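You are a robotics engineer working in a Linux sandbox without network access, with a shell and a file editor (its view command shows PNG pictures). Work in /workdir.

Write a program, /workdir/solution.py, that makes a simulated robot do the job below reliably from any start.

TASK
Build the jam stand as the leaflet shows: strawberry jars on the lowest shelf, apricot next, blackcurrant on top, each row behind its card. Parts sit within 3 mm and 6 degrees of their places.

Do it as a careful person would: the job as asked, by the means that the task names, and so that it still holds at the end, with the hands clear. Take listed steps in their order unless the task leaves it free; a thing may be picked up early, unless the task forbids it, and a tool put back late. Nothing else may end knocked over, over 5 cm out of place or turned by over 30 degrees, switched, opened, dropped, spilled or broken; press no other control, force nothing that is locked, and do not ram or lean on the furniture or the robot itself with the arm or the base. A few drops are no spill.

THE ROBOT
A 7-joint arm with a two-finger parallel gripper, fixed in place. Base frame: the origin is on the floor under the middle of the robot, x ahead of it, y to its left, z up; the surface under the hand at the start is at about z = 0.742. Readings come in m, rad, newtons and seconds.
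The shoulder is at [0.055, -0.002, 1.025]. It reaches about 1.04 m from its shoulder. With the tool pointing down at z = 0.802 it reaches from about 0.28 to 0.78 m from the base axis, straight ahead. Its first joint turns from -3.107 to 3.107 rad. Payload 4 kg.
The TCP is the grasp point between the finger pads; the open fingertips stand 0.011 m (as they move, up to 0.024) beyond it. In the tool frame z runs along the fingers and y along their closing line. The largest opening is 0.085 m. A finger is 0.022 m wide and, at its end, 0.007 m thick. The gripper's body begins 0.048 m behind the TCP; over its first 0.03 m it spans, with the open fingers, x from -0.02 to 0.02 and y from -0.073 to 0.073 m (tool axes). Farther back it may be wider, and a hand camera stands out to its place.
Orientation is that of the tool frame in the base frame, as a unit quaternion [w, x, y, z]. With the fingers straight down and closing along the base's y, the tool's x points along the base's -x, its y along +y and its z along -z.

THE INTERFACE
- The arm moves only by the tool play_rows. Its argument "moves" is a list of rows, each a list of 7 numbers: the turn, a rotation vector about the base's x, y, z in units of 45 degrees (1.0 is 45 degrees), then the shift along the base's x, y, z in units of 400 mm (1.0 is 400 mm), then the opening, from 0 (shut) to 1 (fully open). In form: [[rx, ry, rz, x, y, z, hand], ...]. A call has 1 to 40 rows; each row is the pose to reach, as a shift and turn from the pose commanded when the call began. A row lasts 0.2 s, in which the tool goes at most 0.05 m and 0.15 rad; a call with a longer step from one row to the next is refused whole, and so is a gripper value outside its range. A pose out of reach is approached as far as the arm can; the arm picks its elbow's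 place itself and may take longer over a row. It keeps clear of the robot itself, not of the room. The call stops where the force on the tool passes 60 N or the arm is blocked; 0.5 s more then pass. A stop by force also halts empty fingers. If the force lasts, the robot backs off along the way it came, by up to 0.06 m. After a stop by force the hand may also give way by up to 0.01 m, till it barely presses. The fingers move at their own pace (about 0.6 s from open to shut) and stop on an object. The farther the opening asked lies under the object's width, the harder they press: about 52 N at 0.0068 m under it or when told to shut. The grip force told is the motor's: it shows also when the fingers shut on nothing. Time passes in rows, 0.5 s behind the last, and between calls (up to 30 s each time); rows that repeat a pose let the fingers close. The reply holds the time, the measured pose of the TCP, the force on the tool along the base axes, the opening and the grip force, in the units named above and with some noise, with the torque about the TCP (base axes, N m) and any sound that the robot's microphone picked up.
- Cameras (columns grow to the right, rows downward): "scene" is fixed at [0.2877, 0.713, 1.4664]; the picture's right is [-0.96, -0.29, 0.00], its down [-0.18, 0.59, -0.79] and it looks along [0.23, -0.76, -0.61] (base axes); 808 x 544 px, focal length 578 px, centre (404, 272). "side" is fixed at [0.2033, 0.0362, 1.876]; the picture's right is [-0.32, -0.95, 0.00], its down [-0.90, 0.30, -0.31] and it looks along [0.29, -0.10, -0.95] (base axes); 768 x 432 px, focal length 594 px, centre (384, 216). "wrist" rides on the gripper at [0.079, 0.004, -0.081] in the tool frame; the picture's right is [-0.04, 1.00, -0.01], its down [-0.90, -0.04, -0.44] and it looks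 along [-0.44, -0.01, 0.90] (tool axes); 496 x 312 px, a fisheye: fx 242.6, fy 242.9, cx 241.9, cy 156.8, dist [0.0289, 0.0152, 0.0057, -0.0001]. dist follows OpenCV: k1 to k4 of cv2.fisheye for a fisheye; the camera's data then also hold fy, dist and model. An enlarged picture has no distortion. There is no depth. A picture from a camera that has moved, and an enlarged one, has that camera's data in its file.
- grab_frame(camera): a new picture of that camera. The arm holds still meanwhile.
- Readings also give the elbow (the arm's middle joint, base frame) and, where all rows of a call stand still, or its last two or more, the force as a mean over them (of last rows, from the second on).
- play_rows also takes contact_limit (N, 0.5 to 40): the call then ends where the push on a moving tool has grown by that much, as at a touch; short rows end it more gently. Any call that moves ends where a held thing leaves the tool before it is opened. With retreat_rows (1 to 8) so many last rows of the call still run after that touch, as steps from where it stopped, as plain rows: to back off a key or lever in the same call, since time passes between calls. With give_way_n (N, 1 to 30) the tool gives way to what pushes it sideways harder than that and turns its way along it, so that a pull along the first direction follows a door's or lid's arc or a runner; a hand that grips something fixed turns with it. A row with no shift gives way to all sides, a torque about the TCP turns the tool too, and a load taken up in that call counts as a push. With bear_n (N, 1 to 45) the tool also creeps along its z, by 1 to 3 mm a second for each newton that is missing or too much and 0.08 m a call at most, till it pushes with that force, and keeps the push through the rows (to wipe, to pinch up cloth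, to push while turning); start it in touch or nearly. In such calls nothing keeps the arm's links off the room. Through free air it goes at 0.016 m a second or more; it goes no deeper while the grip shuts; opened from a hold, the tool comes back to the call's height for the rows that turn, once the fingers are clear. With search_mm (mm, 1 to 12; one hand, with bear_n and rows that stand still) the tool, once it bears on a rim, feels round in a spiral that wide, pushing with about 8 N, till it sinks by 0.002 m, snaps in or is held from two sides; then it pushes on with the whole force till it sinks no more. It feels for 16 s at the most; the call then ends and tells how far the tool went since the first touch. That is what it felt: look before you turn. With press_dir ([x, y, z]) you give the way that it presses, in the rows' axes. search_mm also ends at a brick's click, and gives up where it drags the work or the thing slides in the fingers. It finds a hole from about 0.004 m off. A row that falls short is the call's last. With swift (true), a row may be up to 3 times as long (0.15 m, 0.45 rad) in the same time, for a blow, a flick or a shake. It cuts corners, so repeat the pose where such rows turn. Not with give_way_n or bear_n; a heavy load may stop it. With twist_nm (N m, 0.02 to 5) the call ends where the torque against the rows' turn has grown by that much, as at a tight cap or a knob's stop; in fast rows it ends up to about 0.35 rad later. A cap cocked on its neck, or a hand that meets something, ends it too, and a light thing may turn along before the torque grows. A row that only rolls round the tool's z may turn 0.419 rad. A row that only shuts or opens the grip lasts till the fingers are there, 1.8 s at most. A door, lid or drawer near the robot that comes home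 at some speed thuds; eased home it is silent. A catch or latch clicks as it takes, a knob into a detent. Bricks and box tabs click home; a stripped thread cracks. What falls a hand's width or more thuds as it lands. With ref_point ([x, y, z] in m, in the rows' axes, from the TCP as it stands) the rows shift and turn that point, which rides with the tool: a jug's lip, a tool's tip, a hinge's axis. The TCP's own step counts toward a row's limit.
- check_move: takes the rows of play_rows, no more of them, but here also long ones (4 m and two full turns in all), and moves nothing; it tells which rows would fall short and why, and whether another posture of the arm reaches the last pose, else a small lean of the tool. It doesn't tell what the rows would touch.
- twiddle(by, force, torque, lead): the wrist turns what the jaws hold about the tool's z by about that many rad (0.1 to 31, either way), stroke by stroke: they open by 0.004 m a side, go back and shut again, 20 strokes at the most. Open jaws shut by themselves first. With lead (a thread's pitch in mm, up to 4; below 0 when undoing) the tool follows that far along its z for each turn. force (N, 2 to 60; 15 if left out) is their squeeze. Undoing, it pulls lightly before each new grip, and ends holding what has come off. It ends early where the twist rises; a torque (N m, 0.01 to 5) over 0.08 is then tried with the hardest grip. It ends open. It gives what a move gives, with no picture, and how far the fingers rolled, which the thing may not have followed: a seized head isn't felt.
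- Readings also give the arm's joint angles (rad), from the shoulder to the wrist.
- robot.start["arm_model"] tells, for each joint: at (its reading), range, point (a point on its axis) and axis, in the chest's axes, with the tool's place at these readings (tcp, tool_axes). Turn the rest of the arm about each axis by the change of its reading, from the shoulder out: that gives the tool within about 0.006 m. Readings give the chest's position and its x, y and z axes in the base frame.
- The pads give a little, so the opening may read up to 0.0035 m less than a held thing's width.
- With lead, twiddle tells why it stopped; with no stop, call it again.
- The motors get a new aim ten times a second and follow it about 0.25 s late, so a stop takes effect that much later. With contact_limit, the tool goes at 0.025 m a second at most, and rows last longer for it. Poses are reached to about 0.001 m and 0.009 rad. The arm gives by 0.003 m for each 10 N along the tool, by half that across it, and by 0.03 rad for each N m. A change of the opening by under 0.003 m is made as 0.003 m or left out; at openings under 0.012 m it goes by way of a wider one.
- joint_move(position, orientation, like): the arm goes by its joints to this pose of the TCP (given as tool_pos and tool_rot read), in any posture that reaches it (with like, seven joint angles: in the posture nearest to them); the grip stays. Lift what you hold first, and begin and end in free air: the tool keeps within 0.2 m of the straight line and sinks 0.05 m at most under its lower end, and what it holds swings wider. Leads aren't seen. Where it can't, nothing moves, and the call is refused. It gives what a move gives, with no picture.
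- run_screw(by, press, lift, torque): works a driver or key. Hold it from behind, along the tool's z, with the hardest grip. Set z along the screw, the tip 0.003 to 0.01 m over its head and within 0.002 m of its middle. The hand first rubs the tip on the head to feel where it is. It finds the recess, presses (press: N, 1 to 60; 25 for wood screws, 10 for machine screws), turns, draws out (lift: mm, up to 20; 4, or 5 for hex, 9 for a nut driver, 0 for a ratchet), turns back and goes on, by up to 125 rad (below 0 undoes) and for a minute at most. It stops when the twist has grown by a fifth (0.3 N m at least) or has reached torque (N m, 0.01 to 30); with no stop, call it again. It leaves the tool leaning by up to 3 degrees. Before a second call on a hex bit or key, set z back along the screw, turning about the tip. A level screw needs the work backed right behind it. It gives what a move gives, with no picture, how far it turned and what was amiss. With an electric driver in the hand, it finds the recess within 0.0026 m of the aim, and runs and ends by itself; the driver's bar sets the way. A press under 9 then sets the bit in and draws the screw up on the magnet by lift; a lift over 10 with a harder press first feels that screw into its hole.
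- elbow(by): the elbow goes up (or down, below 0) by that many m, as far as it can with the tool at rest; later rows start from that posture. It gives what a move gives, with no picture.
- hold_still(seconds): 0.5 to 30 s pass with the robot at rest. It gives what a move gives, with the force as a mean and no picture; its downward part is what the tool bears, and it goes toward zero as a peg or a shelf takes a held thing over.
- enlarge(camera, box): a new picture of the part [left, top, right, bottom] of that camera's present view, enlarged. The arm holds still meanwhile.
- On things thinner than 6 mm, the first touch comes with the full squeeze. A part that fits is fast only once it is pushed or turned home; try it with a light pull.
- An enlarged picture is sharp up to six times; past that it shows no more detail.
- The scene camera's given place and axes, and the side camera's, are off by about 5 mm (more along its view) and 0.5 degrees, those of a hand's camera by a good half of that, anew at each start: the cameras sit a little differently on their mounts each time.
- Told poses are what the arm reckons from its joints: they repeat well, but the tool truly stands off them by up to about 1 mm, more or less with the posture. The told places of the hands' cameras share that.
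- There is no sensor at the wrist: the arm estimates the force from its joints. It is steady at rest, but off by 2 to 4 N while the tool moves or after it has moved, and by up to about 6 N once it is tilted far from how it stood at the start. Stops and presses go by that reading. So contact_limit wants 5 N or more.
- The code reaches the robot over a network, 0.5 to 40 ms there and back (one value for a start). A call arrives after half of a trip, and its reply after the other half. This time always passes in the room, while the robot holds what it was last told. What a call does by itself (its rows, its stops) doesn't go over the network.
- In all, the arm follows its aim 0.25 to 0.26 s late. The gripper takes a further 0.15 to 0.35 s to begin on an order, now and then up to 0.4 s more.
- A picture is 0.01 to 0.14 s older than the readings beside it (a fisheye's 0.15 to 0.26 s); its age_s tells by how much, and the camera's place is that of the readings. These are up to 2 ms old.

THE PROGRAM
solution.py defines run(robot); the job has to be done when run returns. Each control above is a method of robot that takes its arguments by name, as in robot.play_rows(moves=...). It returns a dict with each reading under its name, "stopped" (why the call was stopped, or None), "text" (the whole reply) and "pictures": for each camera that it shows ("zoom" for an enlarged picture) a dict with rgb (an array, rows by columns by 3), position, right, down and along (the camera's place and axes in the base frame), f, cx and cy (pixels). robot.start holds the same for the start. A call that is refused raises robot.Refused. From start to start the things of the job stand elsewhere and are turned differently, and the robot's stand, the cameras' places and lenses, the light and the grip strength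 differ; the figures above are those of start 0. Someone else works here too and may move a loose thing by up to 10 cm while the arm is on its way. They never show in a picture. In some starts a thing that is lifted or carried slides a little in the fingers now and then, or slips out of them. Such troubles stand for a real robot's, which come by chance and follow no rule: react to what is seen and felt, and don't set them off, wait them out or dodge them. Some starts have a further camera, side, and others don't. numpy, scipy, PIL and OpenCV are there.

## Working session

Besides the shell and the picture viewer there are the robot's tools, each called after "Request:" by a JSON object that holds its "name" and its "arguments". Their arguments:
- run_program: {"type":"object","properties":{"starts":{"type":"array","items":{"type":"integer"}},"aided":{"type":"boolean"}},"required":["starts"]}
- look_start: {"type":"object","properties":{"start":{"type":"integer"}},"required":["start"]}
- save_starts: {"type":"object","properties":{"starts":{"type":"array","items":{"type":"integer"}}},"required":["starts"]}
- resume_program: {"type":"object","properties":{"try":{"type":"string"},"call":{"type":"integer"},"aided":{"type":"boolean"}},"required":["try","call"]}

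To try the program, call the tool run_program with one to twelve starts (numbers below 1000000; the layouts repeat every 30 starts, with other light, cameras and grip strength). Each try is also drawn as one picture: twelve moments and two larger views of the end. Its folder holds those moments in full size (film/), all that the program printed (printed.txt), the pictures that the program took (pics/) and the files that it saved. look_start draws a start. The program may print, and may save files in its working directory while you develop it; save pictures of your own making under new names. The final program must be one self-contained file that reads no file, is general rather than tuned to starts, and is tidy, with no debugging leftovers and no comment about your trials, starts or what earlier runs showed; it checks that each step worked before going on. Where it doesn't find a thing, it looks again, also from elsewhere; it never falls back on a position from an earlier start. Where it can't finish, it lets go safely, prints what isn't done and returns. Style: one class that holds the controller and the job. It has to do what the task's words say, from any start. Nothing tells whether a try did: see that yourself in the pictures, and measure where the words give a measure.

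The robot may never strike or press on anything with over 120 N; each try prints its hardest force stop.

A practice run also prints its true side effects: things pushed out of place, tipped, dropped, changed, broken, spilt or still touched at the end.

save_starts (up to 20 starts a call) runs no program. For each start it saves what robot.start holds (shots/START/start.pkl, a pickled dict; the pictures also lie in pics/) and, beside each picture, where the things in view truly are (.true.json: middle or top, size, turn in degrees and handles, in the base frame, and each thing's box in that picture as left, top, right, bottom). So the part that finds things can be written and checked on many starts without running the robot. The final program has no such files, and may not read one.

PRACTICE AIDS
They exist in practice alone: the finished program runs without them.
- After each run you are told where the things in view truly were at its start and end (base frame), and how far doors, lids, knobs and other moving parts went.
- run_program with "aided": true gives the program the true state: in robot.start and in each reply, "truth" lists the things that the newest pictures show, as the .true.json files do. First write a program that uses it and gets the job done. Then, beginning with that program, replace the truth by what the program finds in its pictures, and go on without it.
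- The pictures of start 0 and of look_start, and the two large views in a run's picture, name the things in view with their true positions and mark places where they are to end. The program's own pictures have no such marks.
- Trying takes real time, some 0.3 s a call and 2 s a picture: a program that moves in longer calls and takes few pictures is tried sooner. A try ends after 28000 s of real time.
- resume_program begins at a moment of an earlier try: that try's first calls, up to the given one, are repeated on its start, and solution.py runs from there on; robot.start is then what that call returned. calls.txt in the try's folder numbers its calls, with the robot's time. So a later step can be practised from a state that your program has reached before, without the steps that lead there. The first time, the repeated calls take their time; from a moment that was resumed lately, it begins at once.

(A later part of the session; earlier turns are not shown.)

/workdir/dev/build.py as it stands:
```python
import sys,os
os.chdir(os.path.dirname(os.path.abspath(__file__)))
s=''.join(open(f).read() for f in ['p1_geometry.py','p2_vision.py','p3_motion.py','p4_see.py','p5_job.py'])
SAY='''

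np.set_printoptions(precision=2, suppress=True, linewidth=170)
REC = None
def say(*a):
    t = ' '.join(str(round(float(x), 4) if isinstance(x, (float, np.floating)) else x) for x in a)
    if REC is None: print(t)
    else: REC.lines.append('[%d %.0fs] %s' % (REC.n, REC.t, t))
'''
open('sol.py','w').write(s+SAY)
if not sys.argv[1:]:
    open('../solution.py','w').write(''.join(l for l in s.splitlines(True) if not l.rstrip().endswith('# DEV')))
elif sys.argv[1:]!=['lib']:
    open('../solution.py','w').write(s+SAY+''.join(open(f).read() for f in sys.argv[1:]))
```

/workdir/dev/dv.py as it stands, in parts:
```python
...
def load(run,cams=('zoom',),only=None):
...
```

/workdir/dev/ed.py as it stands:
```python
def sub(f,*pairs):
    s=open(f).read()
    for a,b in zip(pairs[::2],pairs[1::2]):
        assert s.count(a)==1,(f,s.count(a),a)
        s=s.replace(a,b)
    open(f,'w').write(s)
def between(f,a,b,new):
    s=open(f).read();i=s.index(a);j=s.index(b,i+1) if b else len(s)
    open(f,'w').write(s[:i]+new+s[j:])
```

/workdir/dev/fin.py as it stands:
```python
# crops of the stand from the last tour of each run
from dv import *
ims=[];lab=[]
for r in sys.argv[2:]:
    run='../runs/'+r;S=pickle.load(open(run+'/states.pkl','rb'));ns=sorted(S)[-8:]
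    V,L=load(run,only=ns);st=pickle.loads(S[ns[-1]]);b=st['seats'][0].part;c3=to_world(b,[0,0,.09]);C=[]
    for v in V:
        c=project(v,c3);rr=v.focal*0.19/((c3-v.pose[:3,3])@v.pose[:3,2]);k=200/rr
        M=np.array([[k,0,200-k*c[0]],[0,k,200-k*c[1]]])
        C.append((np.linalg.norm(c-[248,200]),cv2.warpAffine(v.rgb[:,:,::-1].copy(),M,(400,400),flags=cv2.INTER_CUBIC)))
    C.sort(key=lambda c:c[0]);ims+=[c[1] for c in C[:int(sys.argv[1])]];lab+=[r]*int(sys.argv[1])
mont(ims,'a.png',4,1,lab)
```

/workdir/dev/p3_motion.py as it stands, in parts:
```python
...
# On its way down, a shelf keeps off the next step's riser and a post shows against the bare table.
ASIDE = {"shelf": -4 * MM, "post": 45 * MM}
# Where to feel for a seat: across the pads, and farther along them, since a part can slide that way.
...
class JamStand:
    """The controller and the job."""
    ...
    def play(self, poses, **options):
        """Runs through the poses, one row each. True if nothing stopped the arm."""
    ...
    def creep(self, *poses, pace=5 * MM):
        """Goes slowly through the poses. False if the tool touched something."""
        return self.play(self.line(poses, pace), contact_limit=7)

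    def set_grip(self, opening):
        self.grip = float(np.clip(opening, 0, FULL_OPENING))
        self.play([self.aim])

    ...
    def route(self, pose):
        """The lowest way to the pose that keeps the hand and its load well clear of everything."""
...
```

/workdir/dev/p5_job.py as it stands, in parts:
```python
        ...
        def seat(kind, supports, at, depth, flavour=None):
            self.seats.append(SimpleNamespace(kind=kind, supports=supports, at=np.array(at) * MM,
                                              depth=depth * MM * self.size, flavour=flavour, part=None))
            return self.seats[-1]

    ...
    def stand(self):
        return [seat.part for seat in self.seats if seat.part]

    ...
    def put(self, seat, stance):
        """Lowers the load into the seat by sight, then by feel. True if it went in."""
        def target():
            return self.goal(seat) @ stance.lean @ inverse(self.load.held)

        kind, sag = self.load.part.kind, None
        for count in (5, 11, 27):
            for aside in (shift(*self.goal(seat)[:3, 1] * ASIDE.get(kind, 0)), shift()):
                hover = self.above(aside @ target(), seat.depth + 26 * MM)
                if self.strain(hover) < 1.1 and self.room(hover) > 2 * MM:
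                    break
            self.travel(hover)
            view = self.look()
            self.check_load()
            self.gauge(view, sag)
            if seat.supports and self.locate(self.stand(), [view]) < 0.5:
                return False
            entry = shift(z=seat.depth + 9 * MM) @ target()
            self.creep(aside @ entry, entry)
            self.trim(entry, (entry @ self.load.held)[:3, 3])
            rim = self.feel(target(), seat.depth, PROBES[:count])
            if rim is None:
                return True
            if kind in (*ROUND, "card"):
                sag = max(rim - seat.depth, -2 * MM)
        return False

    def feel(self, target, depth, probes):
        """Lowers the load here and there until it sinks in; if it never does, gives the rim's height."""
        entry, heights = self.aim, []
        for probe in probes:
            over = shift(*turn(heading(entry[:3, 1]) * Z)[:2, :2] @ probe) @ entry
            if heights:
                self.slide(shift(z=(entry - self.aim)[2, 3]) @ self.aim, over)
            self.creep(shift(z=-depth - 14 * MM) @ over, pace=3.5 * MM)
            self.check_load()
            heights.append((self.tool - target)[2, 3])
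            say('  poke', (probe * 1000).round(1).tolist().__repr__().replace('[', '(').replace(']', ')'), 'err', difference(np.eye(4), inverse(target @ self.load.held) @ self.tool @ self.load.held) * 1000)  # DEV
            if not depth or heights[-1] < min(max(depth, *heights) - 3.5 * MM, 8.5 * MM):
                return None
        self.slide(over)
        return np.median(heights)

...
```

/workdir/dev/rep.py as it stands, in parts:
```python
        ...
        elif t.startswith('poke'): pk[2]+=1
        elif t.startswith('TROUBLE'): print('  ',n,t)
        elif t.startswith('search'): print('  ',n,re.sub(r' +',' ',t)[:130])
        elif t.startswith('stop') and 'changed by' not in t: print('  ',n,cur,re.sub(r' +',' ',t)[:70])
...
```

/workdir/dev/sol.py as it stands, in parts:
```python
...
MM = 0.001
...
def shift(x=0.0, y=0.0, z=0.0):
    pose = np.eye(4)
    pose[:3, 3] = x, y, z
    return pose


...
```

Request:
{"name": "run_program", "arguments": {"starts": [3,4,5,6,7,9], "aided": true}}

```text
start 3: the program ran to its end; ended at 756 s after 460 calls; force stops 0; side effects: none; picture: runs/013_start3/film.png
truly, at the start (base frame, m): jam stand base middle [0.497, 0.185, 0.756], turned -57.0 degrees; stepped side middle [0.316, 0.083, 0.792], turned -148.0 degrees; sign post middle [0.717, 0.074, 0.835], turned -163.0 degrees; stepped side middle [0.361, 0.112, 0.792], turned -143.0 degrees; sign post middle [0.748, 0.031, 0.835], turned 165.0 degrees; jar shelf middle [0.2, 0.296, 0.746], turned -60.0 degrees; flavour card middle [0.823, -0.033, 0.766], turned -54.0 degrees; strawberry jam jar middle [0.547, -0.097, 0.76], turned -60.0 degrees; strawberry jam jar middle [0.705, -0.095, 0.76], turned -10.0 degrees; strawberry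 jam jar middle [0.633, -0.049, 0.76], turned -70.0 degrees; jar shelf middle [0.252, 0.382, 0.746], turned -54.0 degrees; flavour card middle [0.805, -0.089, 0.766], turned -54.0 degrees; apricot jam jar middle [0.458, -0.076, 0.76], turned -39.0 degrees; apricot jam jar middle [0.665, -0.222, 0.76], turned -48.0 degrees; apricot jam jar middle [0.571, -0.196, 0.76], turned 157.0 degrees; jar shelf middle [0.346, 0.438, 0.746], turned -45.0 degrees
truly, at the end (base frame, m): jam stand base middle [0.497, 0.185, 0.756], turned -57.0 degrees; stepped side middle [0.431, 0.274, 0.8], turned -57.0 degrees; sign post middle [0.545, 0.305, 0.839], turned -92.0 degrees; stepped side middle [0.55, 0.088, 0.8], turned -57.0 degrees; sign post middle [0.626, 0.179, 0.839], turned 177.0 degrees; jar shelf middle [0.545, 0.216, 0.847], turned -57.0 degrees; flavour card middle [0.416, 0.134, 0.804], turned -57.0 degrees; strawberry jam jar middle [0.478, 0.093, 0.806], turned -27.0 degrees; strawberry jam jar middle [0.407, 0.206, 0.806], turned 22.0 degrees; strawberry jam jar middle [0.442, 0.15, 0.806], turned -49.0 degrees; jar shelf middle [0.491, 0.181, 0.817], turned -57.0 degrees; flavour card middle [0.472, 0.167, 0.829], turned -57.0 degrees; apricot jam jar middle [0.533, 0.128, 0.836], turned 1.0 degrees; apricot jam jar middle [0.496, 0.184, 0.836], turned -6.0 degrees; apricot jam jar middle [0.461, 0.24, 0.836], turned -147.0 degrees; jar shelf middle [0.437, 0.146, 0.787], turned -57.0 degrees
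The jam stand is built.
real 1375 cpu 158

start 4: the program ran to its end; ended at 821 s after 511 calls; force stops 0; side effects: none; picture: runs/013_start4/film.png
truly, at the start (base frame, m): jam stand base middle [0.52, 0.514, 0.752], turned -104.0 degrees; stepped side middle [0.311, 0.328, 0.788], turned -141.0 degrees; sign post middle [0.617, 0.344, 0.831], turned 137.0 degrees; stepped side middle [0.293, 0.237, 0.788], turned -135.0 degrees; sign post middle [0.662, 0.315, 0.831], turned -156.0 degrees; jar shelf middle [0.021, 0.421, 0.742], turned -40.0 degrees; flavour card middle [0.701, 0.262, 0.762], turned 147.0 degrees; strawberry jam jar middle [0.46, 0.156, 0.756], turned -24.0 degrees; strawberry jam jar middle [0.585, 0.001, 0.756], turned -16.0 degrees; strawberry jam jar middle [0.613, 0.228, 0.756], turned -34.0 degrees; jar shelf middle [0.096, 0.488, 0.742], turned -41.0 degrees; flavour card middle [0.756, 0.283, 0.762], turned 147.0 degrees; apricot jam jar middle [0.408, 0.116, 0.756], turned -47.0 degrees; apricot jam jar middle [0.481, 0.086, 0.756], turned -56.0 degrees; apricot jam jar middle [0.639, 0.066, 0.756], turned -33.0 degrees; jar shelf middle [0.251, 0.501, 0.742], turned 144.0 degrees
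truly, at the end (base frame, m): jam stand base middle [0.52, 0.514, 0.752], turned -104.0 degrees; stepped side middle [0.539, 0.623, 0.796], turned -104.0 degrees; sign post middle [0.641, 0.561, 0.835], turned 157.0 degrees; stepped side middle [0.483, 0.409, 0.796], turned -104.0 degrees; sign post middle [0.603, 0.414, 0.835], turned -153.0 degrees; jar shelf middle [0.45, 0.532, 0.783], turned -105.0 degrees; flavour card middle [0.426, 0.538, 0.795], turned -105.0 degrees; strawberry jam jar middle [0.439, 0.466, 0.802], turned 60.0 degrees; strawberry jam jar middle [0.457, 0.53, 0.802], turned 42.0 degrees; strawberry jam jar middle [0.472, 0.596, 0.802], turned -12.0 degrees; jar shelf middle [0.511, 0.517, 0.813], turned -105.0 degrees; flavour card middle [0.488, 0.523, 0.825], turned -105.0 degrees; apricot jam jar middle [0.5, 0.449, 0.833], turned -26.0 degrees; apricot jam jar middle [0.516, 0.515, 0.833], turned -22.0 degrees; apricot jam jar middle [0.533, 0.579, 0.833], turned 16.0 degrees; jar shelf middle [0.573, 0.5, 0.843], turned -105.0 degrees
The jam stand is built.
real 1454 cpu 166

start 5: the program ran to its end; ended at 876 s after 519 calls; force stops 0; side effects: none; picture: runs/013_start5/film.png
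truly, at the start (base frame, m): jam stand base middle [0.376, 0.415, 0.758], turned 78.0 degrees; stepped side middle [0.209, 0.242, 0.79], turned -124.0 degrees; sign post middle [0.562, 0.355, 0.83], turned -95.0 degrees; stepped side middle [0.326, 0.246, 0.79], turned -112.0 degrees; sign post middle [0.608, 0.342, 0.83], turned -50.0 degrees; jar shelf middle [0.031, 0.41, 0.749], turned -31.0 degrees; flavour card middle [0.655, 0.305, 0.766], turned 164.0 degrees; strawberry jam jar middle [0.388, 0.116, 0.762], turned -26.0 degrees; strawberry jam jar middle [0.642, 0.145, 0.762], turned -21.0 degrees; strawberry jam jar middle [0.471, 0.192, 0.762], turned -43.0 degrees; jar shelf middle [0.068, 0.489, 0.749], turned -31.0 degrees; flavour card middle [0.715, 0.288, 0.766], turned 164.0 degrees; apricot jam jar middle [0.591, 0.204, 0.762], turned -43.0 degrees; apricot jam jar middle [0.485, 0.094, 0.762], turned -68.0 degrees; apricot jam jar middle [0.503, 0.285, 0.762], turned -8.0 degrees; jar shelf middle [0.123, 0.556, 0.749], turned -24.0 degrees
truly, at the end (base frame, m): jam stand base middle [0.376, 0.415, 0.758], turned 78.0 degrees; stepped side middle [0.404, 0.512, 0.798], turned 78.0 degrees; sign post middle [0.269, 0.369, 0.832], turned -76.0 degrees; stepped side middle [0.362, 0.316, 0.798], turned 78.0 degrees; sign post middle [0.297, 0.502, 0.832], turned -16.0 degrees; jar shelf middle [0.326, 0.426, 0.84], turned 78.0 degrees; flavour card middle [0.461, 0.399, 0.797], turned -102.0 degrees; strawberry jam jar middle [0.421, 0.344, 0.803], turned 4.0 degrees; strawberry jam jar middle [0.447, 0.463, 0.803], turned 8.0 degrees; strawberry jam jar middle [0.435, 0.403, 0.803], turned -29.0 degrees; jar shelf middle [0.382, 0.414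, 0.813], turned 78.0 degrees; flavour card middle [0.404, 0.41, 0.824], turned 78.0 degrees; apricot jam jar middle [0.365, 0.356, 0.831], turned -8.0 degrees; apricot jam jar middle [0.377, 0.416, 0.831], turned -23.0 degrees; apricot jam jar middle [0.39, 0.474, 0.831], turned 12.0 degrees; jar shelf middle [0.44, 0.403, 0.786], turned 78.0 degrees
Looking again: the jar is not in the hand as it should be.
The jam stand is built.
real 1592 cpu 200

start 6: the program ran to its end; ended at 803 s after 478 calls; force stops 0; side effects: none; picture: runs/013_start6/film.png
truly, at the start (base frame, m): jam stand base middle [0.423, 0.58, 0.759], turned 78.0 degrees; stepped side middle [0.251, 0.267, 0.791], turned -130.0 degrees; sign post middle [0.565, 0.499, 0.83], turned -116.0 degrees; stepped side middle [0.304, 0.353, 0.791], turned -157.0 degrees; sign post middle [0.6, 0.466, 0.83], turned 12.0 degrees; jar shelf middle [0.054, 0.42, 0.75], turned -25.0 degrees; flavour card middle [0.677, 0.423, 0.767], turned -43.0 degrees; strawberry jam jar middle [0.617, 0.317, 0.763], turned -44.0 degrees; strawberry jam jar middle [0.463, 0.177, 0.763], turned -2.0 degrees; strawberry jam jar middle [0.515, 0.215, 0.763], turned -26.0 degrees; jar shelf middle [0.057, 0.516, 0.75], turned -27.0 degrees; flavour card middle [0.626, 0.413, 0.767], turned -43.0 degrees; apricot jam jar middle [0.369, 0.204, 0.763], turned -17.0 degrees; apricot jam jar middle [0.445, 0.331, 0.763], turned -34.0 degrees; apricot jam jar middle [0.583, 0.199, 0.763], turned -6.0 degrees; jar shelf middle [0.086, 0.602, 0.75], turned -20.0 degrees
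truly, at the end (base frame, m): jam stand base middle [0.423, 0.58, 0.759], turned 78.0 degrees; stepped side middle [0.453, 0.676, 0.798], turned 78.0 degrees; sign post middle [0.346, 0.666, 0.833], turned -85.0 degrees; stepped side middle [0.41, 0.483, 0.798], turned 78.0 degrees; sign post middle [0.317, 0.535, 0.833], turned 118.0 degrees; jar shelf middle [0.375, 0.591, 0.84], turned 77.0 degrees; flavour card middle [0.508, 0.562, 0.797], turned -103.0 degrees; strawberry jam jar middle [0.482, 0.568, 0.804], turned -31.0 degrees; strawberry jam jar middle [0.47, 0.51, 0.804], turned 88.0 degrees; strawberry jam jar middle [0.495, 0.626, 0.804], turned 4.0 degrees; jar shelf middle [0.432, 0.58, 0.814], turned 77.0 degrees; flavour card middle [0.453, 0.575, 0.824], turned -103.0 degrees; apricot jam jar middle [0.427, 0.581, 0.831], turned 0.0 degrees; apricot jam jar middle [0.439, 0.639, 0.831], turned -27.0 degrees; apricot jam jar middle [0.413, 0.523, 0.831], turned 37.0 degrees; jar shelf middle [0.488, 0.567, 0.787], turned 77.0 degrees
The jam stand is built.
real 1531 cpu 180

start 7: the program ran to its end; ended at 913 s after 533 calls; force stops 0; side effects: none; picture: runs/013_start7/film.png
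truly, at the start (base frame, m): jam stand base middle [0.52, 0.025, 0.76], turned -78.0 degrees; stepped side middle [0.319, 0.073, 0.791], turned -177.0 degrees; sign post middle [0.72, -0.212, 0.829], turned -40.0 degrees; stepped side middle [0.369, -0.002, 0.791], turned 175.0 degrees; sign post middle [0.68, -0.237, 0.829], turned 4.0 degrees; jar shelf middle [0.327, 0.31, 0.751], turned -90.0 degrees; flavour card middle [0.624, -0.247, 0.768], turned -148.0 degrees; strawberry jam jar middle [0.375, -0.255, 0.763], turned -46.0 degrees; strawberry jam jar middle [0.455, -0.275, 0.763], turned -89.0 degrees; strawberry jam jar middle [0.507, -0.346, 0.763], turned -94.0 degrees; jar shelf middle [0.45, 0.303, 0.751], turned -87.0 degrees; flavour card middle [0.62, -0.298, 0.768], turned 32.0 degrees; apricot jam jar middle [0.302, -0.257, 0.763], turned 118.0 degrees; apricot jam jar middle [0.311, -0.129, 0.763], turned -145.0 degrees; apricot jam jar middle [0.298, -0.059, 0.763], turned -53.0 degrees; jar shelf middle [0.565, 0.285, 0.751], turned -108.0 degrees
truly, at the end (base frame, m): jam stand base middle [0.52, 0.025, 0.76], turned -78.0 degrees; stepped side middle [0.532, -0.071, 0.798], turned -78.0 degrees; sign post middle [0.623, -0.021, 0.832], turned -30.0 degrees; stepped side middle [0.494, 0.118, 0.798], turned -78.0 degrees; sign post middle [0.596, 0.108, 0.832], turned -121.0 degrees; jar shelf middle [0.568, 0.035, 0.839], turned -79.0 degrees; flavour card middle [0.438, 0.008, 0.797], turned -79.0 degrees; strawberry jam jar middle [0.463, 0.013, 0.804], turned -8.0 degrees; strawberry jam jar middle [0.452, 0.07, 0.804], turned -44.0 degrees; strawberry jam jar middle [0.475, -0.043, 0.804], turned -53.0 degrees; jar shelf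 middle [0.458, 0.012, 0.787], turned -79.0 degrees; flavour card middle [0.492, 0.02, 0.823], turned 101.0 degrees; apricot jam jar middle [0.517, 0.025, 0.83], turned 180.0 degrees; apricot jam jar middle [0.506, 0.082, 0.83], turned -115.0 degrees; apricot jam jar middle [0.53, -0.032, 0.83], turned -31.0 degrees; jar shelf middle [0.513, 0.024, 0.813], turned -79.0 degrees
Looking again: the post is not in the hand as it should be.
The jam stand is built.
real 1678 cpu 221

start 9: the program ran to its end; ended at 765 s after 466 calls; force stops 0; side effects: none; picture: runs/013_start9/film.png
truly, at the start (base frame, m): jam stand base middle [0.375, 0.468, 0.753], turned -33.0 degrees; stepped side middle [0.201, 0.286, 0.786], turned -135.0 degrees; sign post middle [0.598, 0.357, 0.828], turned -5.0 degrees; stepped side middle [0.258, 0.332, 0.786], turned -127.0 degrees; sign post middle [0.62, 0.311, 0.828], turned 171.0 degrees; jar shelf middle [0.064, 0.469, 0.743], turned -46.0 degrees; flavour card middle [0.679, 0.239, 0.762], turned -65.0 degrees; strawberry jam jar middle [0.308, 0.209, 0.757], turned 123.0 degrees; strawberry jam jar middle [0.452, 0.188, 0.757], turned -45.0 degrees; strawberry jam jar middle [0.475, 0.268, 0.757], turned -61.0 degrees; jar shelf middle [0.112, 0.569, 0.743], turned -48.0 degrees; flavour card middle [0.624, 0.249, 0.762], turned 115.0 degrees; apricot jam jar middle [0.485, 0.037, 0.757], turned -15.0 degrees; apricot jam jar middle [0.405, 0.231, 0.757], turned -70.0 degrees; apricot jam jar middle [0.553, 0.082, 0.757], turned -15.0 degrees; jar shelf middle [0.158, 0.661, 0.743], turned -44.0 degrees
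truly, at the end (base frame, m): jam stand base middle [0.375, 0.468, 0.753], turned -33.0 degrees; stepped side middle [0.283, 0.519, 0.795], turned -33.0 degrees; sign post middle [0.489, 0.513, 0.831], turned 11.0 degrees; stepped side middle [0.459, 0.405, 0.795], turned -33.0 degrees; sign post middle [0.369, 0.591, 0.831], turned -68.0 degrees; jar shelf middle [0.371, 0.462, 0.811], turned -33.0 degrees; flavour card middle [0.327, 0.391, 0.793], turned -33.0 degrees; strawberry jam jar middle [0.395, 0.381, 0.8], turned 134.0 degrees; strawberry jam jar middle [0.289, 0.45, 0.8], turned 9.0 degrees; strawberry jam jar middle [0.341, 0.416, 0.8], turned -81.0 degrees; jar shelf middle [0.339, 0.411, 0.782], turned -33.0 degrees; flavour card middle [0.359, 0.443, 0.822], turned 147.0 degrees; apricot jam jar middle [0.322, 0.502, 0.829], turned 43.0 degrees; apricot jam jar middle [0.426, 0.433, 0.829], turned -52.0 degrees; apricot jam jar middle [0.375, 0.467, 0.829], turned 32.0 degrees; jar shelf middle [0.404, 0.513, 0.839], turned -33.0 degrees
The jam stand is built.
real 1414 cpu 179
```

```bash
cd /workdir/dev && export OMP_NUM_THREADS=1 OPENBLAS_NUM_THREADS=1 && python3 rep.py 013 && python3 fin.py 1 013_start3 013_start4 013_start5 013_start6 013_start7 013_start9 012_start2 012_start8
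```

```text
== 013_start3
   350 card strawberry seat cost 11.33 [33.18  0.   32.11] pitch 20
   365 card gauge 0.79 0.86 [ 1.57 -0.31 3.15 0.93 65.58 4.64]
   419 locate sign 1 0.9 [ 0.87 2.46 -1.65]
   pokes: []
== 013_start4
   76 shelf gauge 0.39 0.73 [ -0.41 -0.14 6.47 1.24 -11.94 3.98]
   98 shelf gauge 0.44 0.7 [-0.24 0.09 5.43 1.62 -9.8 -0.33]
   104 shelf stop [-0.27 0.47 4.12 -9.74 4.23 -2.01]
   124 shelf stop [ 0.08 0.54 5.27 -0.39 -1.81 -1.03]
   126 shelf stop [-0.2 -0. -4.9 0. -0. 0. ]
   143 jar gauge 0.49 0.78 [ 1.26 -0.19 7.96 2.55 -17.91 -0.12]
   172 jar stop [ 0.02 -0.11 5.08 -6.71 0.04 3.65]
   174 jar stop [-0.1 -0.3 -5.3 1.97 -0.26 0.18]
   217 jar stop [ 0.36 0.17 5.09 2.75 1.58 -0.37]
   219 jar stop [-0.1 -0.5 -5. -0.17 0.02 1.98]
   240 jar stop [ 0.16 0.91 5.28 3.95 -7.24 -6.21]
   242 jar stop [-0.5 -0.3 -5.6 -2.34 8.21 1.63]
   311 jar stop [-0.22 0.41 5.73 -4.44 -0.06 3.85]
   313 jar stop [ 0.4 -1.1 -5.87 -0.76 1.81 0.13]
   388 card apricot seat cost 10.5 [-33.32   0.    32.24] pitch 20
   432 post stop [-0.43 1.01 4.58 3.14 -1.84 -7.56]
   434 post stop [-0.5 -0.5 -4.93 -2.42 3.58 -0.37]
   457 post stop [ 0.82 0.36 4.98 -1.94 -1.25 6.97]
   459 post stop [-0.3 -0.5 -4.5 -1.98 0.25 -0.17]
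   pokes: []
== 013_start5
   157 TROUBLE the jar is not in the hand as it should be
   184 locate jar 1 0.0 [-2.72 -2.66 -0.03]
   190 locate jar 1 0.09 [ -21.48 -3.56 -300.31]
   190 search jar 8 (np.float64(0.73), [734.0, 147.0, 762.0], [0.0, -0.0, 1.0]) (np.float64(0.68), [736.0, 146.0, 762.0], [0.1, -0.0, 1.0
   196 search jar 2 (np.float64(0.87), [735.0, 148.0, 762.0], [0.0, -0.0, 1.0]) (np.float64(0.87), [735.0, 148.0, 762.0], [0.0, 0.0, 1.0]
   231 jar stop [ 0.33 0.55 5.25 1.66 -0.74 -1.93]
   233 jar stop [-0.1 -1.4 -5.4 -0.21 -1.99 1.99]
   357 jar gauge 0.43 0.85 [ 1.75 -0.08 3.35 0.95 -3.11 -0.03]
   408 card blackcurrant seat cost 9.89 [-30.03   0.    29.06] pitch 10
   pokes: [('card', 408, 2), ('post', 430, 2)]
== 013_start6
   76 shelf gauge 0.44 0.84 [-0.2 0.04 5.01 0.18 -3.7 -0.95]
   142 jar stop [-0.15 0.43 5.04 -0.28 -2.38 -4.79]
   144 jar stop [-0.1 -0.2 -5. 1.73 -2.38 -0.03]
   207 jar stop [ 0.69 -0.32 5.03 3.84 -3.02 2.02]
   209 jar stop [-0.4 -0.1 -5.2 0. -0. 0. ]
   344 card apricot seat cost 9.47 [-29.68   0.    28.72] pitch 1
   367 card strawberry seat cost 15.89 [-29.68   0.    28.72] pitch 10
   pokes: []
== 013_start7
   77 shelf gauge 0.66 0.9 [ 0.2 -0.14 3. 0.15 -1.24 0.26]
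   197 jar gauge 0.61 0.81 [ 1.46 0. 1.69 0.33 26.83 -0. ]
   378 post stop stopped in row 10: the held thing left the tool; the command [ 6.
   378 TROUBLE the post is not in the hand as it should be
   406 locate post 1 0.48 [-0.02 -1.23 0. ]
   413 locate post 1 0.16 [ -9.27 -1.15 -143.38]
   419 locate post 1 0.26 [-2.37 -4.91 7.78]
   419 search post 8 (np.float64(0.66), [679.0, 127.0, 751.0], [1.0, -0.0, 0.0]) (np.float64(0.61), [679.0, 127.0, 749.0], [1.0, -0.0, -0
   425 search post 2 (np.float64(0.84), [679.0, 127.0, 751.0], [1.0, 0.0, 0.0]) (np.float64(0.81), [679.0, 127.0, 751.0], [1.0, 0.0, -0.0
   425 post None [0. 0. 1.] cost 8.38 [ 0.    0.   93.42] pitch 50
   pokes: []
== 013_start9
   76 shelf gauge 0.39 0.86 [-0.2 0. 4.15 0.81 0.49 0.44]
   385 post stop [20.34 30.72 5.27 4.55 -8.58 2.34]
   411 post stop [19.57 31.05 6.27 9.76 0.98 0.34]
   436 sign stop [-0.13 0.41 5.39 -0.22 -2.98 -2.27]
   438 sign stop [-0.6 -0.6 -6.21 0. 0. 0. ]
   pokes: []
```

View /workdir/dev/a.png

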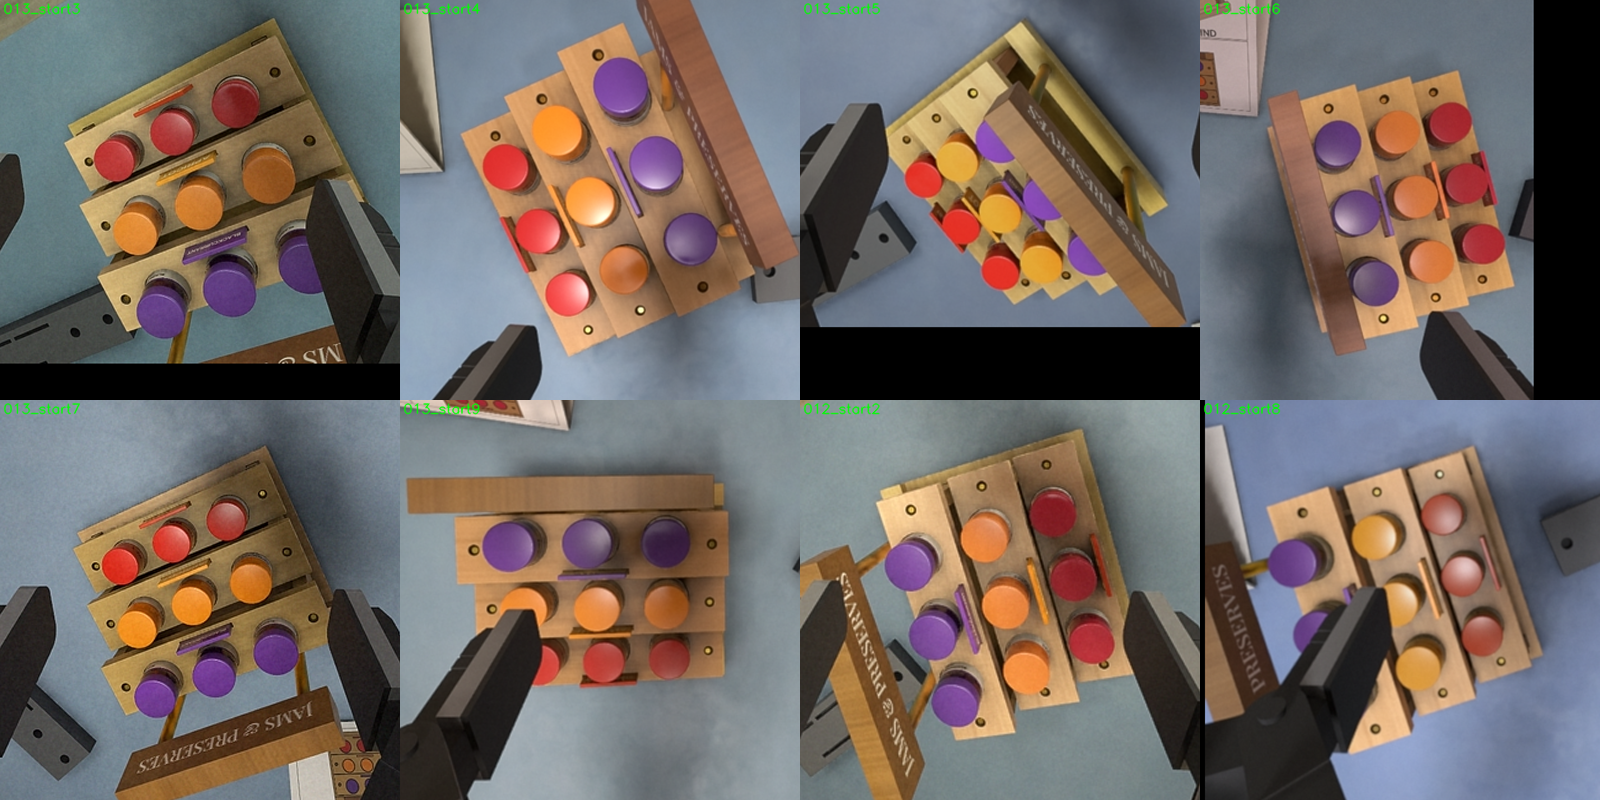

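```bash
cd /workdir/dev && python3 - <<'E'
from ed import *
sub('p5_job.py','self.creep(aside @ entry, entry)','self.creep(entry)','shift(z=-depth - 14 * MM)','shift(z=-depth - 19 * MM)')
sub('p3_motion.py','"shelf": -4 * MM','"shelf": -6 * MM')
E
cat > drop.py <<'E'

# ======================= development: drop parts on purpose
DROPS = ['side', 'shelf', 'jar', 'card', 'post', 'sign']
_travel = JamStand.travel
def travel(self, pose):
    global RNG, TODO
    if 'RNG' not in globals():
        RNG = np.random.default_rng(int(abs(sum(self.robot.start['pictures']['scene']['position'])) * 1e6))
        TODO = {k: int(RNG.integers({'side': 2, 'shelf': 3, 'jar': 9, 'card': 3, 'post': 2, 'sign': 1}[k])) for k in DROPS}
    if self.load and self.load.seat.supports:
        k = self.load.part.kind
        if TODO.get(k) == sum(p.kind == k for p in self.stand()):
            del TODO[k]; rows = self.route(pose); f = RNG.uniform(0.1, 0.8)
            self.play(rows[:max(1, int(len(rows) * f))]); g = self.grip
            say('DROP', k, round(f, 2), self.tool[:3, 3] * 1000)
            self.grip = min(g + 0.016, 0.085); self.play(rows[max(1, int(len(rows) * f)):][:3]); self.set_grip(g)
    return _travel(self, pose)
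JamStand.travel = travel
JamStand.ROUNDS = 18
E
sed -i "s/elif t.startswith('TROUBLE')/elif t.startswith(('TROUBLE','DROP'))/; s/print('  ',n,re.sub(r' +',' ',t)\[:130\])/print('  ',n,re.sub(r'np.float64|[(),]|\\\\.0\\\\b','',t.split(') (')[0]))/" rep.py; python3 build.py hooks.py drop.py; python3 rep.py 013_start7
```

```text
== 013_start7
   77 shelf gauge 0.66 0.9 [ 0.2 -0.14 3. 0.15 -1.24 0.26]
   197 jar gauge 0.61 0.81 [ 1.46 0. 1.69 0.33 26.83 -0. ]
   378 post stop stopped in row 10: the held thing left the tool; the command [ 6.
   378 TROUBLE the post is not in the hand as it should be
   406 locate post 1 0.48 [-0.02 -1.23 0. ]
   413 locate post 1 0.16 [ -9.27 -1.15 -143.38]
   419 locate post 1 0.26 [-2.37 -4.91 7.78]
   419 search post 8 0.66 [679 127 751] [1 -0 0]
   425 search post 2 0.84 [679 127 751] [1 0 0]
   425 post None [0. 0. 1.] cost 8.38 [ 0.    0.   93.42] pitch 50
   pokes: []
```

Request:
{"name": "run_program", "arguments": {"starts": [10,11,12,13,14,15], "aided": true}}

```text
start 10: the program ran to its end; ended at 1098 s after 526 calls; force stops 0; side effects: none; picture: runs/014_start10/film.png
truly, at the start (base frame, m): jam stand base middle [0.636, 0.057, 0.757], turned -166.0 degrees; stepped side middle [0.308, 0.005, 0.792], turned -168.0 degrees; sign post middle [0.603, -0.144, 0.834], turned -90.0 degrees; stepped side middle [0.37, -0.022, 0.792], turned 172.0 degrees; sign post middle [0.623, -0.192, 0.834], turned 121.0 degrees; jar shelf middle [0.256, 0.278, 0.748], turned 101.0 degrees; flavour card middle [0.65, -0.318, 0.766], turned 113.0 degrees; strawberry jam jar middle [0.386, -0.331, 0.761], turned -90.0 degrees; strawberry jam jar middle [0.555, -0.327, 0.761], turned -167.0 degrees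; strawberry jam jar middle [0.534, -0.254, 0.761], turned -66.0 degrees; jar shelf middle [0.356, 0.29, 0.748], turned -89.0 degrees; flavour card middle [0.68, -0.269, 0.766], turned 113.0 degrees; apricot jam jar middle [0.457, -0.335, 0.761], turned -82.0 degrees; apricot jam jar middle [0.525, -0.167, 0.761], turned -114.0 degrees; apricot jam jar middle [0.359, -0.158, 0.761], turned 109.0 degrees; jar shelf middle [0.457, 0.325, 0.748], turned -76.0 degrees
truly, at the end (base frame, m): jam stand base middle [0.636, 0.057, 0.757], turned -166.0 degrees; stepped side middle [0.46, 0.07, 0.766], turned -166.0 degrees; sign post middle [0.603, -0.144, 0.834], turned -90.0 degrees; stepped side middle [0.429, -0.028, 0.748], turned 150.0 degrees; sign post middle [0.623, -0.192, 0.834], turned 121.0 degrees; jar shelf middle [0.256, 0.278, 0.748], turned 101.0 degrees; flavour card middle [0.65, -0.318, 0.766], turned 113.0 degrees; strawberry jam jar middle [0.386, -0.331, 0.761], turned -90.0 degrees; strawberry jam jar middle [0.555, -0.327, 0.761], turned -167.0 degrees; strawberry jam jar middle [0.534, -0.254, 0.761], turned -66.0 degrees; jar shelf middle [0.356, 0.29, 0.748], turned -89.0 degrees; flavour card middle [0.68, -0.269, 0.766], turned 113.0 degrees; apricot jam jar middle [0.457, -0.335, 0.761], turned -82.0 degrees; apricot jam jar middle [0.525, -0.167, 0.761], turned -114.0 degrees; apricot jam jar middle [0.359, -0.158, 0.761], turned 109.0 degrees; jar shelf middle [0.457, 0.325, 0.748], turned -76.0 degrees
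Looking again: the side is not in the hand as it should be.
Looking again: the side is not in the hand as it should be.
Looking again: the hand can't get at the side.
Looking again: the hand can't get at the side.
Looking again: the hand can't get at the side.
Looking again: the hand can't get at the side.
Looking again: the hand can't get at the side.
Looking again: the hand can't get at the side.
Looking again: the hand can't get at the side.
Looking again: the hand can't get at the side.
Looking again: the hand can't get at the side.
Looking again: the hand can't get at the side.
Looking again: the hand can't get at the side.
Looking again: the hand can't get at the side.
Looking again: the hand can't get at the side.
Looking again: the hand can't get at the side.
Looking again: the hand can't get at the side.
Looking again: the hand can't get at the side.
Not done: side, side, shelf, shelf, shelf, strawberry jar, strawberry jar, strawberry jar, apricot jar, apricot jar, apricot jar, blackcurrant jar, blackcurrant jar, blackcurrant jar, strawberry card, apricot card, blackcurrant card, post, post, sign
real 1768 cpu 466

start 11: the program ran to its end; ended at 1483 s after 635 calls; force stops 0; side effects: none; picture: runs/014_start11/film.png
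truly, at the start (base frame, m): jam stand base middle [0.501, -0.119, 0.76], turned -88.0 degrees; stepped side middle [0.303, -0.119, 0.796], turned 180.0 degrees; sign post middle [0.632, -0.296, 0.84], turned -5.0 degrees; stepped side middle [0.352, -0.12, 0.796], turned 178.0 degrees; sign post middle [0.616, -0.348, 0.84], turned -27.0 degrees; jar shelf middle [0.301, 0.149, 0.75], turned -86.0 degrees; flavour card middle [0.553, -0.466, 0.769], turned 72.0 degrees; strawberry jam jar middle [0.484, -0.32, 0.764], turned -93.0 degrees; strawberry jam jar middle [0.413, -0.297, 0.764], turned -84.0 degrees; strawberry jam jar middle [0.298, -0.355, 0.764], turned -47.0 degrees; jar shelf middle [0.402, 0.179, 0.75], turned -88.0 degrees; flavour card middle [0.609, -0.447, 0.769], turned 72.0 degrees; apricot jam jar middle [0.39, -0.371, 0.764], turned -64.0 degrees; apricot jam jar middle [0.499, -0.443, 0.764], turned -122.0 degrees; apricot jam jar middle [0.413, -0.457, 0.764], turned -55.0 degrees; jar shelf middle [0.485, 0.178, 0.75], turned -87.0 degrees
truly, at the end (base frame, m): jam stand base middle [0.501, -0.119, 0.76], turned -88.0 degrees; stepped side middle [0.496, -0.231, 0.804], turned -88.0 degrees; sign post middle [0.632, -0.296, 0.84], turned -5.0 degrees; stepped side middle [0.488, -0.008, 0.804], turned -88.0 degrees; sign post middle [0.616, -0.348, 0.84], turned -27.0 degrees; jar shelf middle [0.428, -0.122, 0.791], turned 92.0 degrees; flavour card middle [0.553, -0.466, 0.769], turned 72.0 degrees; strawberry jam jar middle [0.484, -0.32, 0.764], turned -93.0 degrees; strawberry jam jar middle [0.413, -0.297, 0.764], turned -84.0 degrees; strawberry jam jar middle [0.298, -0.355, 0.764], turned -47.0 degrees; jar shelf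 middle [0.402, 0.179, 0.75], turned -88.0 degrees; flavour card middle [0.609, -0.447, 0.769], turned 72.0 degrees; apricot jam jar middle [0.39, -0.371, 0.764], turned -64.0 degrees; apricot jam jar middle [0.499, -0.443, 0.764], turned -122.0 degrees; apricot jam jar middle [0.413, -0.457, 0.764], turned -55.0 degrees; jar shelf middle [0.485, 0.178, 0.75], turned -87.0 degrees
Looking again: the side is not in the hand as it should be.
Looking again: the shelf is not in the hand as it should be.
Looking again: a shelf was not found.
Looking again: the shelf does not sit right.
Looking again: the hand can't get at the shelf.
Looking again: the hand can't get at the shelf.
Looking again: the hand can't get at the shelf.
Looking again: the hand can't get at the shelf.
Looking again: the hand can't get at the shelf.
Looking again: the hand can't get at the shelf.
Looking again: the hand can't get at the shelf.
Looking again: the hand can't get at the shelf.
Looking again: the hand can't get at the shelf.
Looking again: the hand can't get at the shelf.
Looking again: the hand can't get at the shelf.
Looking again: the hand can't get at the shelf.
Looking again: the hand can't get at the shelf.
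Looking again: the hand can't get at the shelf.
Not done: shelf, shelf, shelf, strawberry jar, strawberry jar, strawberry jar, apricot jar, apricot jar, apricot jar, blackcurrant jar, blackcurrant jar, blackcurrant jar, strawberry card, apricot card, blackcurrant card, post, post, sign
real 2318 cpu 731

start 12: the program ran to its end; ended at 3101 s after 1413 calls; force stops 0; side effects: js card1 was dropped, not set down; picture: runs/014_start12/film.png
truly, at the start (base frame, m): jam stand base middle [0.366, 0.396, 0.748], turned 47.0 degrees; stepped side middle [0.211, 0.25, 0.784], turned -134.0 degrees; sign post middle [0.543, 0.316, 0.828], turned -13.0 degrees; stepped side middle [0.253, 0.306, 0.784], turned -132.0 degrees; sign post middle [0.589, 0.289, 0.828], turned -56.0 degrees; jar shelf middle [0.055, 0.457, 0.739], turned 142.0 degrees; flavour card middle [0.629, 0.237, 0.758], turned 149.0 degrees; strawberry jam jar middle [0.483, 0.26, 0.753], turned -109.0 degrees; strawberry jam jar middle [0.538, 0.083, 0.753], turned 76.0 degrees; strawberry jam jar middle [0.493, 0.144, 0.753], turned -86.0 degrees; jar shelf middle [0.081, 0.543, 0.739], turned -42.0 degrees; flavour card middle [0.683, 0.26, 0.758], turned -30.0 degrees; apricot jam jar middle [0.539, 0.198, 0.753], turned -28.0 degrees; apricot jam jar middle [0.484, 0.032, 0.753], turned -52.0 degrees; apricot jam jar middle [0.589, 0.141, 0.753], turned -37.0 degrees; jar shelf middle [0.101, 0.633, 0.739], turned -40.0 degrees
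truly, at the end (base frame, m): jam stand base middle [0.366, 0.396, 0.748], turned 48.0 degrees; stepped side middle [0.447, 0.472, 0.792], turned 48.0 degrees; sign post middle [0.543, 0.324, 0.828], turned -16.0 degrees; stepped side middle [0.299, 0.309, 0.792], turned 48.0 degrees; sign post middle [0.588, 0.288, 0.828], turned -56.0 degrees; jar shelf middle [0.421, 0.346, 0.779], turned 48.0 degrees; flavour card middle [0.442, 0.327, 0.802], turned -132.0 degrees; strawberry jam jar middle [0.416, 0.351, 0.799], turned -107.0 degrees; strawberry jam jar middle [0.321, 0.438, 0.859], turned 105.0 degrees; strawberry jam jar middle [0.462, 0.399, 0.799], turned -53.0 degrees; jar shelf middle [0.374, 0.39, 0.809], turned 48.0 degrees; flavour card middle [0.438, 0.33, 0.796], turned 48.0 degrees; apricot jam jar middle [0.414, 0.443, 0.829], turned -5.0 degrees; apricot jam jar middle [0.326, 0.345, 0.829], turned -3.0 degrees; apricot jam jar middle [0.37, 0.394, 0.829], turned -2.0 degrees; jar shelf middle [0.326, 0.433, 0.839], turned 47.0 degrees
Looking again: the side is not in the hand as it should be.
Looking again: the shelf is not in the hand as it should be.
Looking again: the shelf does not sit right.
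Looking again: the shelf is not in the hand as it should be.
Looking again: the jar is not in the hand as it should be.
Looking again: the card is not in the hand as it should be.
Looking again: a post was not found.
Looking again: a post was not found.
Looking again: a post was not found.
Looking again: the card is not in the hand as it should be.
Looking again: the arm could not get through.
Looking again: the card does not sit right.
Looking again: the card is not in the hand as it should be.
Looking again: the card is not in the hand as it should be.
Looking again: the card is not in the hand as it should be.
Looking again: the card is not in the hand as it should be.
Looking again: the arm could not get through.
Looking again: the arm could not get through.
Not done: apricot card, post, post, sign
real 4174 cpu 1185

start 13: the program ran to its end; ended at 1427 s after 644 calls; force stops 0; side effects: none; picture: runs/014_start13/film.png
truly, at the start (base frame, m): jam stand base middle [0.535, -0.073, 0.751], turned 82.0 degrees; stepped side middle [0.3, -0.026, 0.782], turned 160.0 degrees; sign post middle [0.648, -0.236, 0.821], turned 132.0 degrees; stepped side middle [0.368, -0.024, 0.782], turned 137.0 degrees; sign post middle [0.655, -0.282, 0.821], turned 13.0 degrees; jar shelf middle [0.374, 0.286, 0.743], turned -96.0 degrees; flavour card middle [0.654, -0.398, 0.76], turned 100.0 degrees; strawberry jam jar middle [0.366, -0.21, 0.755], turned -119.0 degrees; strawberry jam jar middle [0.349, -0.38, 0.755], turned -75.0 degrees; strawberry jam jar middle [0.446, -0.314, 0.755], turned -94.0 degrees; jar shelf middle [0.456, 0.283, 0.743], turned -99.0 degrees; flavour card middle [0.69, -0.361, 0.76], turned 100.0 degrees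; apricot jam jar middle [0.272, -0.306, 0.755], turned -88.0 degrees; apricot jam jar middle [0.456, -0.251, 0.755], turned -117.0 degrees; apricot jam jar middle [0.42, -0.39, 0.755], turned -87.0 degrees; jar shelf middle [0.569, 0.223, 0.743], turned -91.0 degrees
truly, at the end (base frame, m): jam stand base middle [0.535, -0.073, 0.751], turned 82.0 degrees; stepped side middle [0.556, 0.022, 0.79], turned 82.0 degrees; sign post middle [0.648, -0.236, 0.821], turned 132.0 degrees; stepped side middle [0.529, -0.17, 0.79], turned 81.0 degrees; sign post middle [0.655, -0.282, 0.821], turned 13.0 degrees; jar shelf middle [0.374, 0.286, 0.743], turned -96.0 degrees; flavour card middle [0.654, -0.398, 0.76], turned 100.0 degrees; strawberry jam jar middle [0.366, -0.21, 0.755], turned -119.0 degrees; strawberry jam jar middle [0.349, -0.38, 0.755], turned -75.0 degrees; strawberry jam jar middle [0.446, -0.314, 0.755], turned -94.0 degrees; jar shelf middle [0.456, 0.283, 0.743], turned -99.0 degrees; flavour card middle [0.69, -0.361, 0.76], turned 100.0 degrees; apricot jam jar middle [0.272, -0.306, 0.755], turned -88.0 degrees; apricot jam jar middle [0.456, -0.251, 0.755], turned -117.0 degrees; apricot jam jar middle [0.42, -0.39, 0.755], turned -87.0 degrees; jar shelf middle [0.66, -0.052, 0.754], turned 79.0 degrees
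Looking again: the side is not in the hand as it should be.
Looking again: the shelf is not in the hand as it should be.
Looking again: a shelf was not found.
Looking again: the hand can't get at the shelf.
Looking again: the hand can't get at the shelf.
Looking again: the hand can't get at the shelf.
Looking again: the shelf is not in the hand as it should be.
Looking again: the shelf is not in the hand as it should be.
Looking again: the shelf is not in the hand as it should be.
Looking again: the shelf is not in the hand as it should be.
Looking again: the hand can't get at the shelf.
Looking again: the hand can't get at the shelf.
Looking again: the hand can't get at the shelf.
Looking again: the hand can't get at the shelf.
Looking again: the hand can't get at the shelf.
Looking again: the hand can't get at the shelf.
Looking again: the hand can't get at the shelf.
Looking again: the hand can't get at the shelf.
Not done: shelf, shelf, shelf, strawberry jar, strawberry jar, strawberry jar, apricot jar, apricot jar, apricot jar, blackcurrant jar, blackcurrant jar, blackcurrant jar, strawberry card, apricot card, blackcurrant card, post, post, sign
real 2165 cpu 633

start 14: the program ran to its end; ended at 282 s after 199 calls; force stops 0; side effects: js side1 was dropped, not set down; picture: runs/014_start14/film.png
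truly, at the start (base frame, m): jam stand base middle [0.403, 0.504, 0.755], turned 69.0 degrees; stepped side middle [0.279, 0.248, 0.786], turned -119.0 degrees; sign post middle [0.661, 0.515, 0.825], turned 72.0 degrees; stepped side middle [0.265, 0.359, 0.786], turned -117.0 degrees; sign post middle [0.674, 0.469, 0.825], turned -130.0 degrees; jar shelf middle [0.044, 0.418, 0.746], turned -34.0 degrees; flavour card middle [0.685, 0.353, 0.763], turned 106.0 degrees; strawberry jam jar middle [0.477, 0.294, 0.759], turned 67.0 degrees; strawberry jam jar middle [0.429, 0.193, 0.759], turned 10.0 degrees; strawberry jam jar middle [0.598, 0.277, 0.759], turned 68.0 degrees; jar shelf middle [0.098, 0.523, 0.746], turned -13.0 degrees; flavour card middle [0.668, 0.412, 0.763], turned 106.0 degrees; apricot jam jar middle [0.538, 0.199, 0.759], turned -13.0 degrees; apricot jam jar middle [0.598, 0.086, 0.759], turned -34.0 degrees; apricot jam jar middle [0.673, 0.136, 0.759], turned -48.0 degrees; jar shelf middle [0.115, 0.613, 0.746], turned -21.0 degrees
truly, at the end (base frame, m): jam stand base middle [0.403, 0.504, 0.755], turned 69.0 degrees; stepped side middle [0.279, 0.248, 0.786], turned -119.0 degrees; sign post middle [0.661, 0.515, 0.825], turned 72.0 degrees; stepped side middle [0.368, 0.411, 0.803], turned 90.0 degrees; sign post middle [0.674, 0.469, 0.825], turned -130.0 degrees; jar shelf middle [0.044, 0.418, 0.746], turned -34.0 degrees; flavour card middle [0.685, 0.353, 0.763], turned 106.0 degrees; strawberry jam jar middle [0.477, 0.294, 0.759], turned 67.0 degrees; strawberry jam jar middle [0.429, 0.193, 0.759], turned 10.0 degrees; strawberry jam jar middle [0.598, 0.277, 0.759], turned 68.0 degrees; jar shelf middle [0.098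, 0.523, 0.746], turned -13.0 degrees; flavour card middle [0.668, 0.412, 0.763], turned 106.0 degrees; apricot jam jar middle [0.538, 0.199, 0.759], turned -13.0 degrees; apricot jam jar middle [0.598, 0.086, 0.759], turned -34.0 degrees; apricot jam jar middle [0.673, 0.136, 0.759], turned -48.0 degrees; jar shelf middle [0.115, 0.613, 0.746], turned -21.0 degrees
Looking again: the side is not in the hand as it should be.
Looking again: the arm could not get through.
Looking again: the arm could not get through.
Looking again: the arm could not get through.
Looking again: the arm could not get through.
Looking again: the arm could not get through.
Looking again: the arm could not get through.
Looking again: the arm could not get through.
Looking again: the arm could not get through.
Looking again: the arm could not get through.
Looking again: the arm could not get through.
Looking again: the arm could not get through.
Looking again: the arm could not get through.
Looking again: the arm could not get through.
Looking again: the arm could not get through.
Looking again: the arm could not get through.
Looking again: the arm could not get through.
Looking again: the arm could not get through.
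Not done: side, side, shelf, shelf, shelf, strawberry jar, strawberry jar, strawberry jar, apricot jar, apricot jar, apricot jar, blackcurrant jar, blackcurrant jar, blackcurrant jar, strawberry card, apricot card, blackcurrant card, post, post, sign
real 542 cpu 108

start 15: the program ran to its end; ended at 985 s after 500 calls; force stops 0; side effects: none; picture: runs/014_start15/film.png
truly, at the start (base frame, m): jam stand base middle [0.476, 0.285, 0.759], turned -51.0 degrees; stepped side middle [0.28, 0.143, 0.794], turned -145.0 degrees; sign post middle [0.634, 0.19, 0.836], turned 84.0 degrees; stepped side middle [0.336, 0.15, 0.794], turned -153.0 degrees; sign post middle [0.659, 0.144, 0.836], turned 44.0 degrees; jar shelf middle [0.156, 0.4, 0.75], turned -54.0 degrees; flavour card middle [0.698, 0.022, 0.769], turned 118.0 degrees; strawberry jam jar middle [0.476, 0.049, 0.763], turned -96.0 degrees; strawberry jam jar middle [0.652, -0.043, 0.763], turned -68.0 degrees; strawberry jam jar middle [0.567, -0.066, 0.763], turned -54.0 degrees; jar shelf middle [0.226, 0.488, 0.75], turned -46.0 degrees; flavour card middle [0.666, 0.081, 0.769], turned 118.0 degrees; apricot jam jar middle [0.448, -0.03, 0.763], turned -33.0 degrees; apricot jam jar middle [0.564, 0.14, 0.763], turned 145.0 degrees; apricot jam jar middle [0.523, 0.002, 0.763], turned -26.0 degrees; jar shelf middle [0.318, 0.538, 0.75], turned -38.0 degrees
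truly, at the end (base frame, m): jam stand base middle [0.476, 0.285, 0.759], turned -51.0 degrees; stepped side middle [0.35, 0.228, 0.764], turned -140.0 degrees; sign post middle [0.634, 0.19, 0.836], turned 84.0 degrees; stepped side middle [0.3, 0.122, 0.75], turned -137.0 degrees; sign post middle [0.659, 0.144, 0.836], turned 44.0 degrees; jar shelf middle [0.156, 0.4, 0.75], turned -54.0 degrees; flavour card middle [0.698, 0.022, 0.769], turned 118.0 degrees; strawberry jam jar middle [0.476, 0.049, 0.763], turned -96.0 degrees; strawberry jam jar middle [0.652, -0.043, 0.763], turned -68.0 degrees; strawberry jam jar middle [0.567, -0.066, 0.763], turned -54.0 degrees; jar shelf middle [0.226, 0.488, 0.75], turned -46.0 degrees; flavour card middle [0.666, 0.081, 0.769], turned 118.0 degrees; apricot jam jar middle [0.448, -0.03, 0.763], turned -33.0 degrees; apricot jam jar middle [0.564, 0.14, 0.763], turned 145.0 degrees; apricot jam jar middle [0.523, 0.002, 0.763], turned -26.0 degrees; jar shelf middle [0.318, 0.538, 0.75], turned -38.0 degrees
Looking again: the side is not in the hand as it should be.
Looking again: the hand can't get at the side.
Looking again: the hand can't get at the side.
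Looking again: the hand can't get at the side.
Looking again: the hand can't get at the side.
Looking again: the hand can't get at the side.
Looking again: the hand can't get at the side.
Looking again: the hand can't get at the side.
Looking again: the hand can't get at the side.
Looking again: the hand can't get at the side.
Looking again: the hand can't get at the side.
Looking again: the hand can't get at the side.
Looking again: the hand can't get at the side.
Looking again: the hand can't get at the side.
Looking again: the hand can't get at the side.
Looking again: the hand can't get at the side.
Looking again: the hand can't get at the side.
Looking again: the hand can't get at the side.
Not done: side, side, shelf, shelf, shelf, strawberry jar, strawberry jar, strawberry jar, apricot jar, apricot jar, apricot jar, blackcurrant jar, blackcurrant jar, blackcurrant jar, strawberry card, apricot card, blackcurrant card, post, post, sign
real 1611 cpu 402
```

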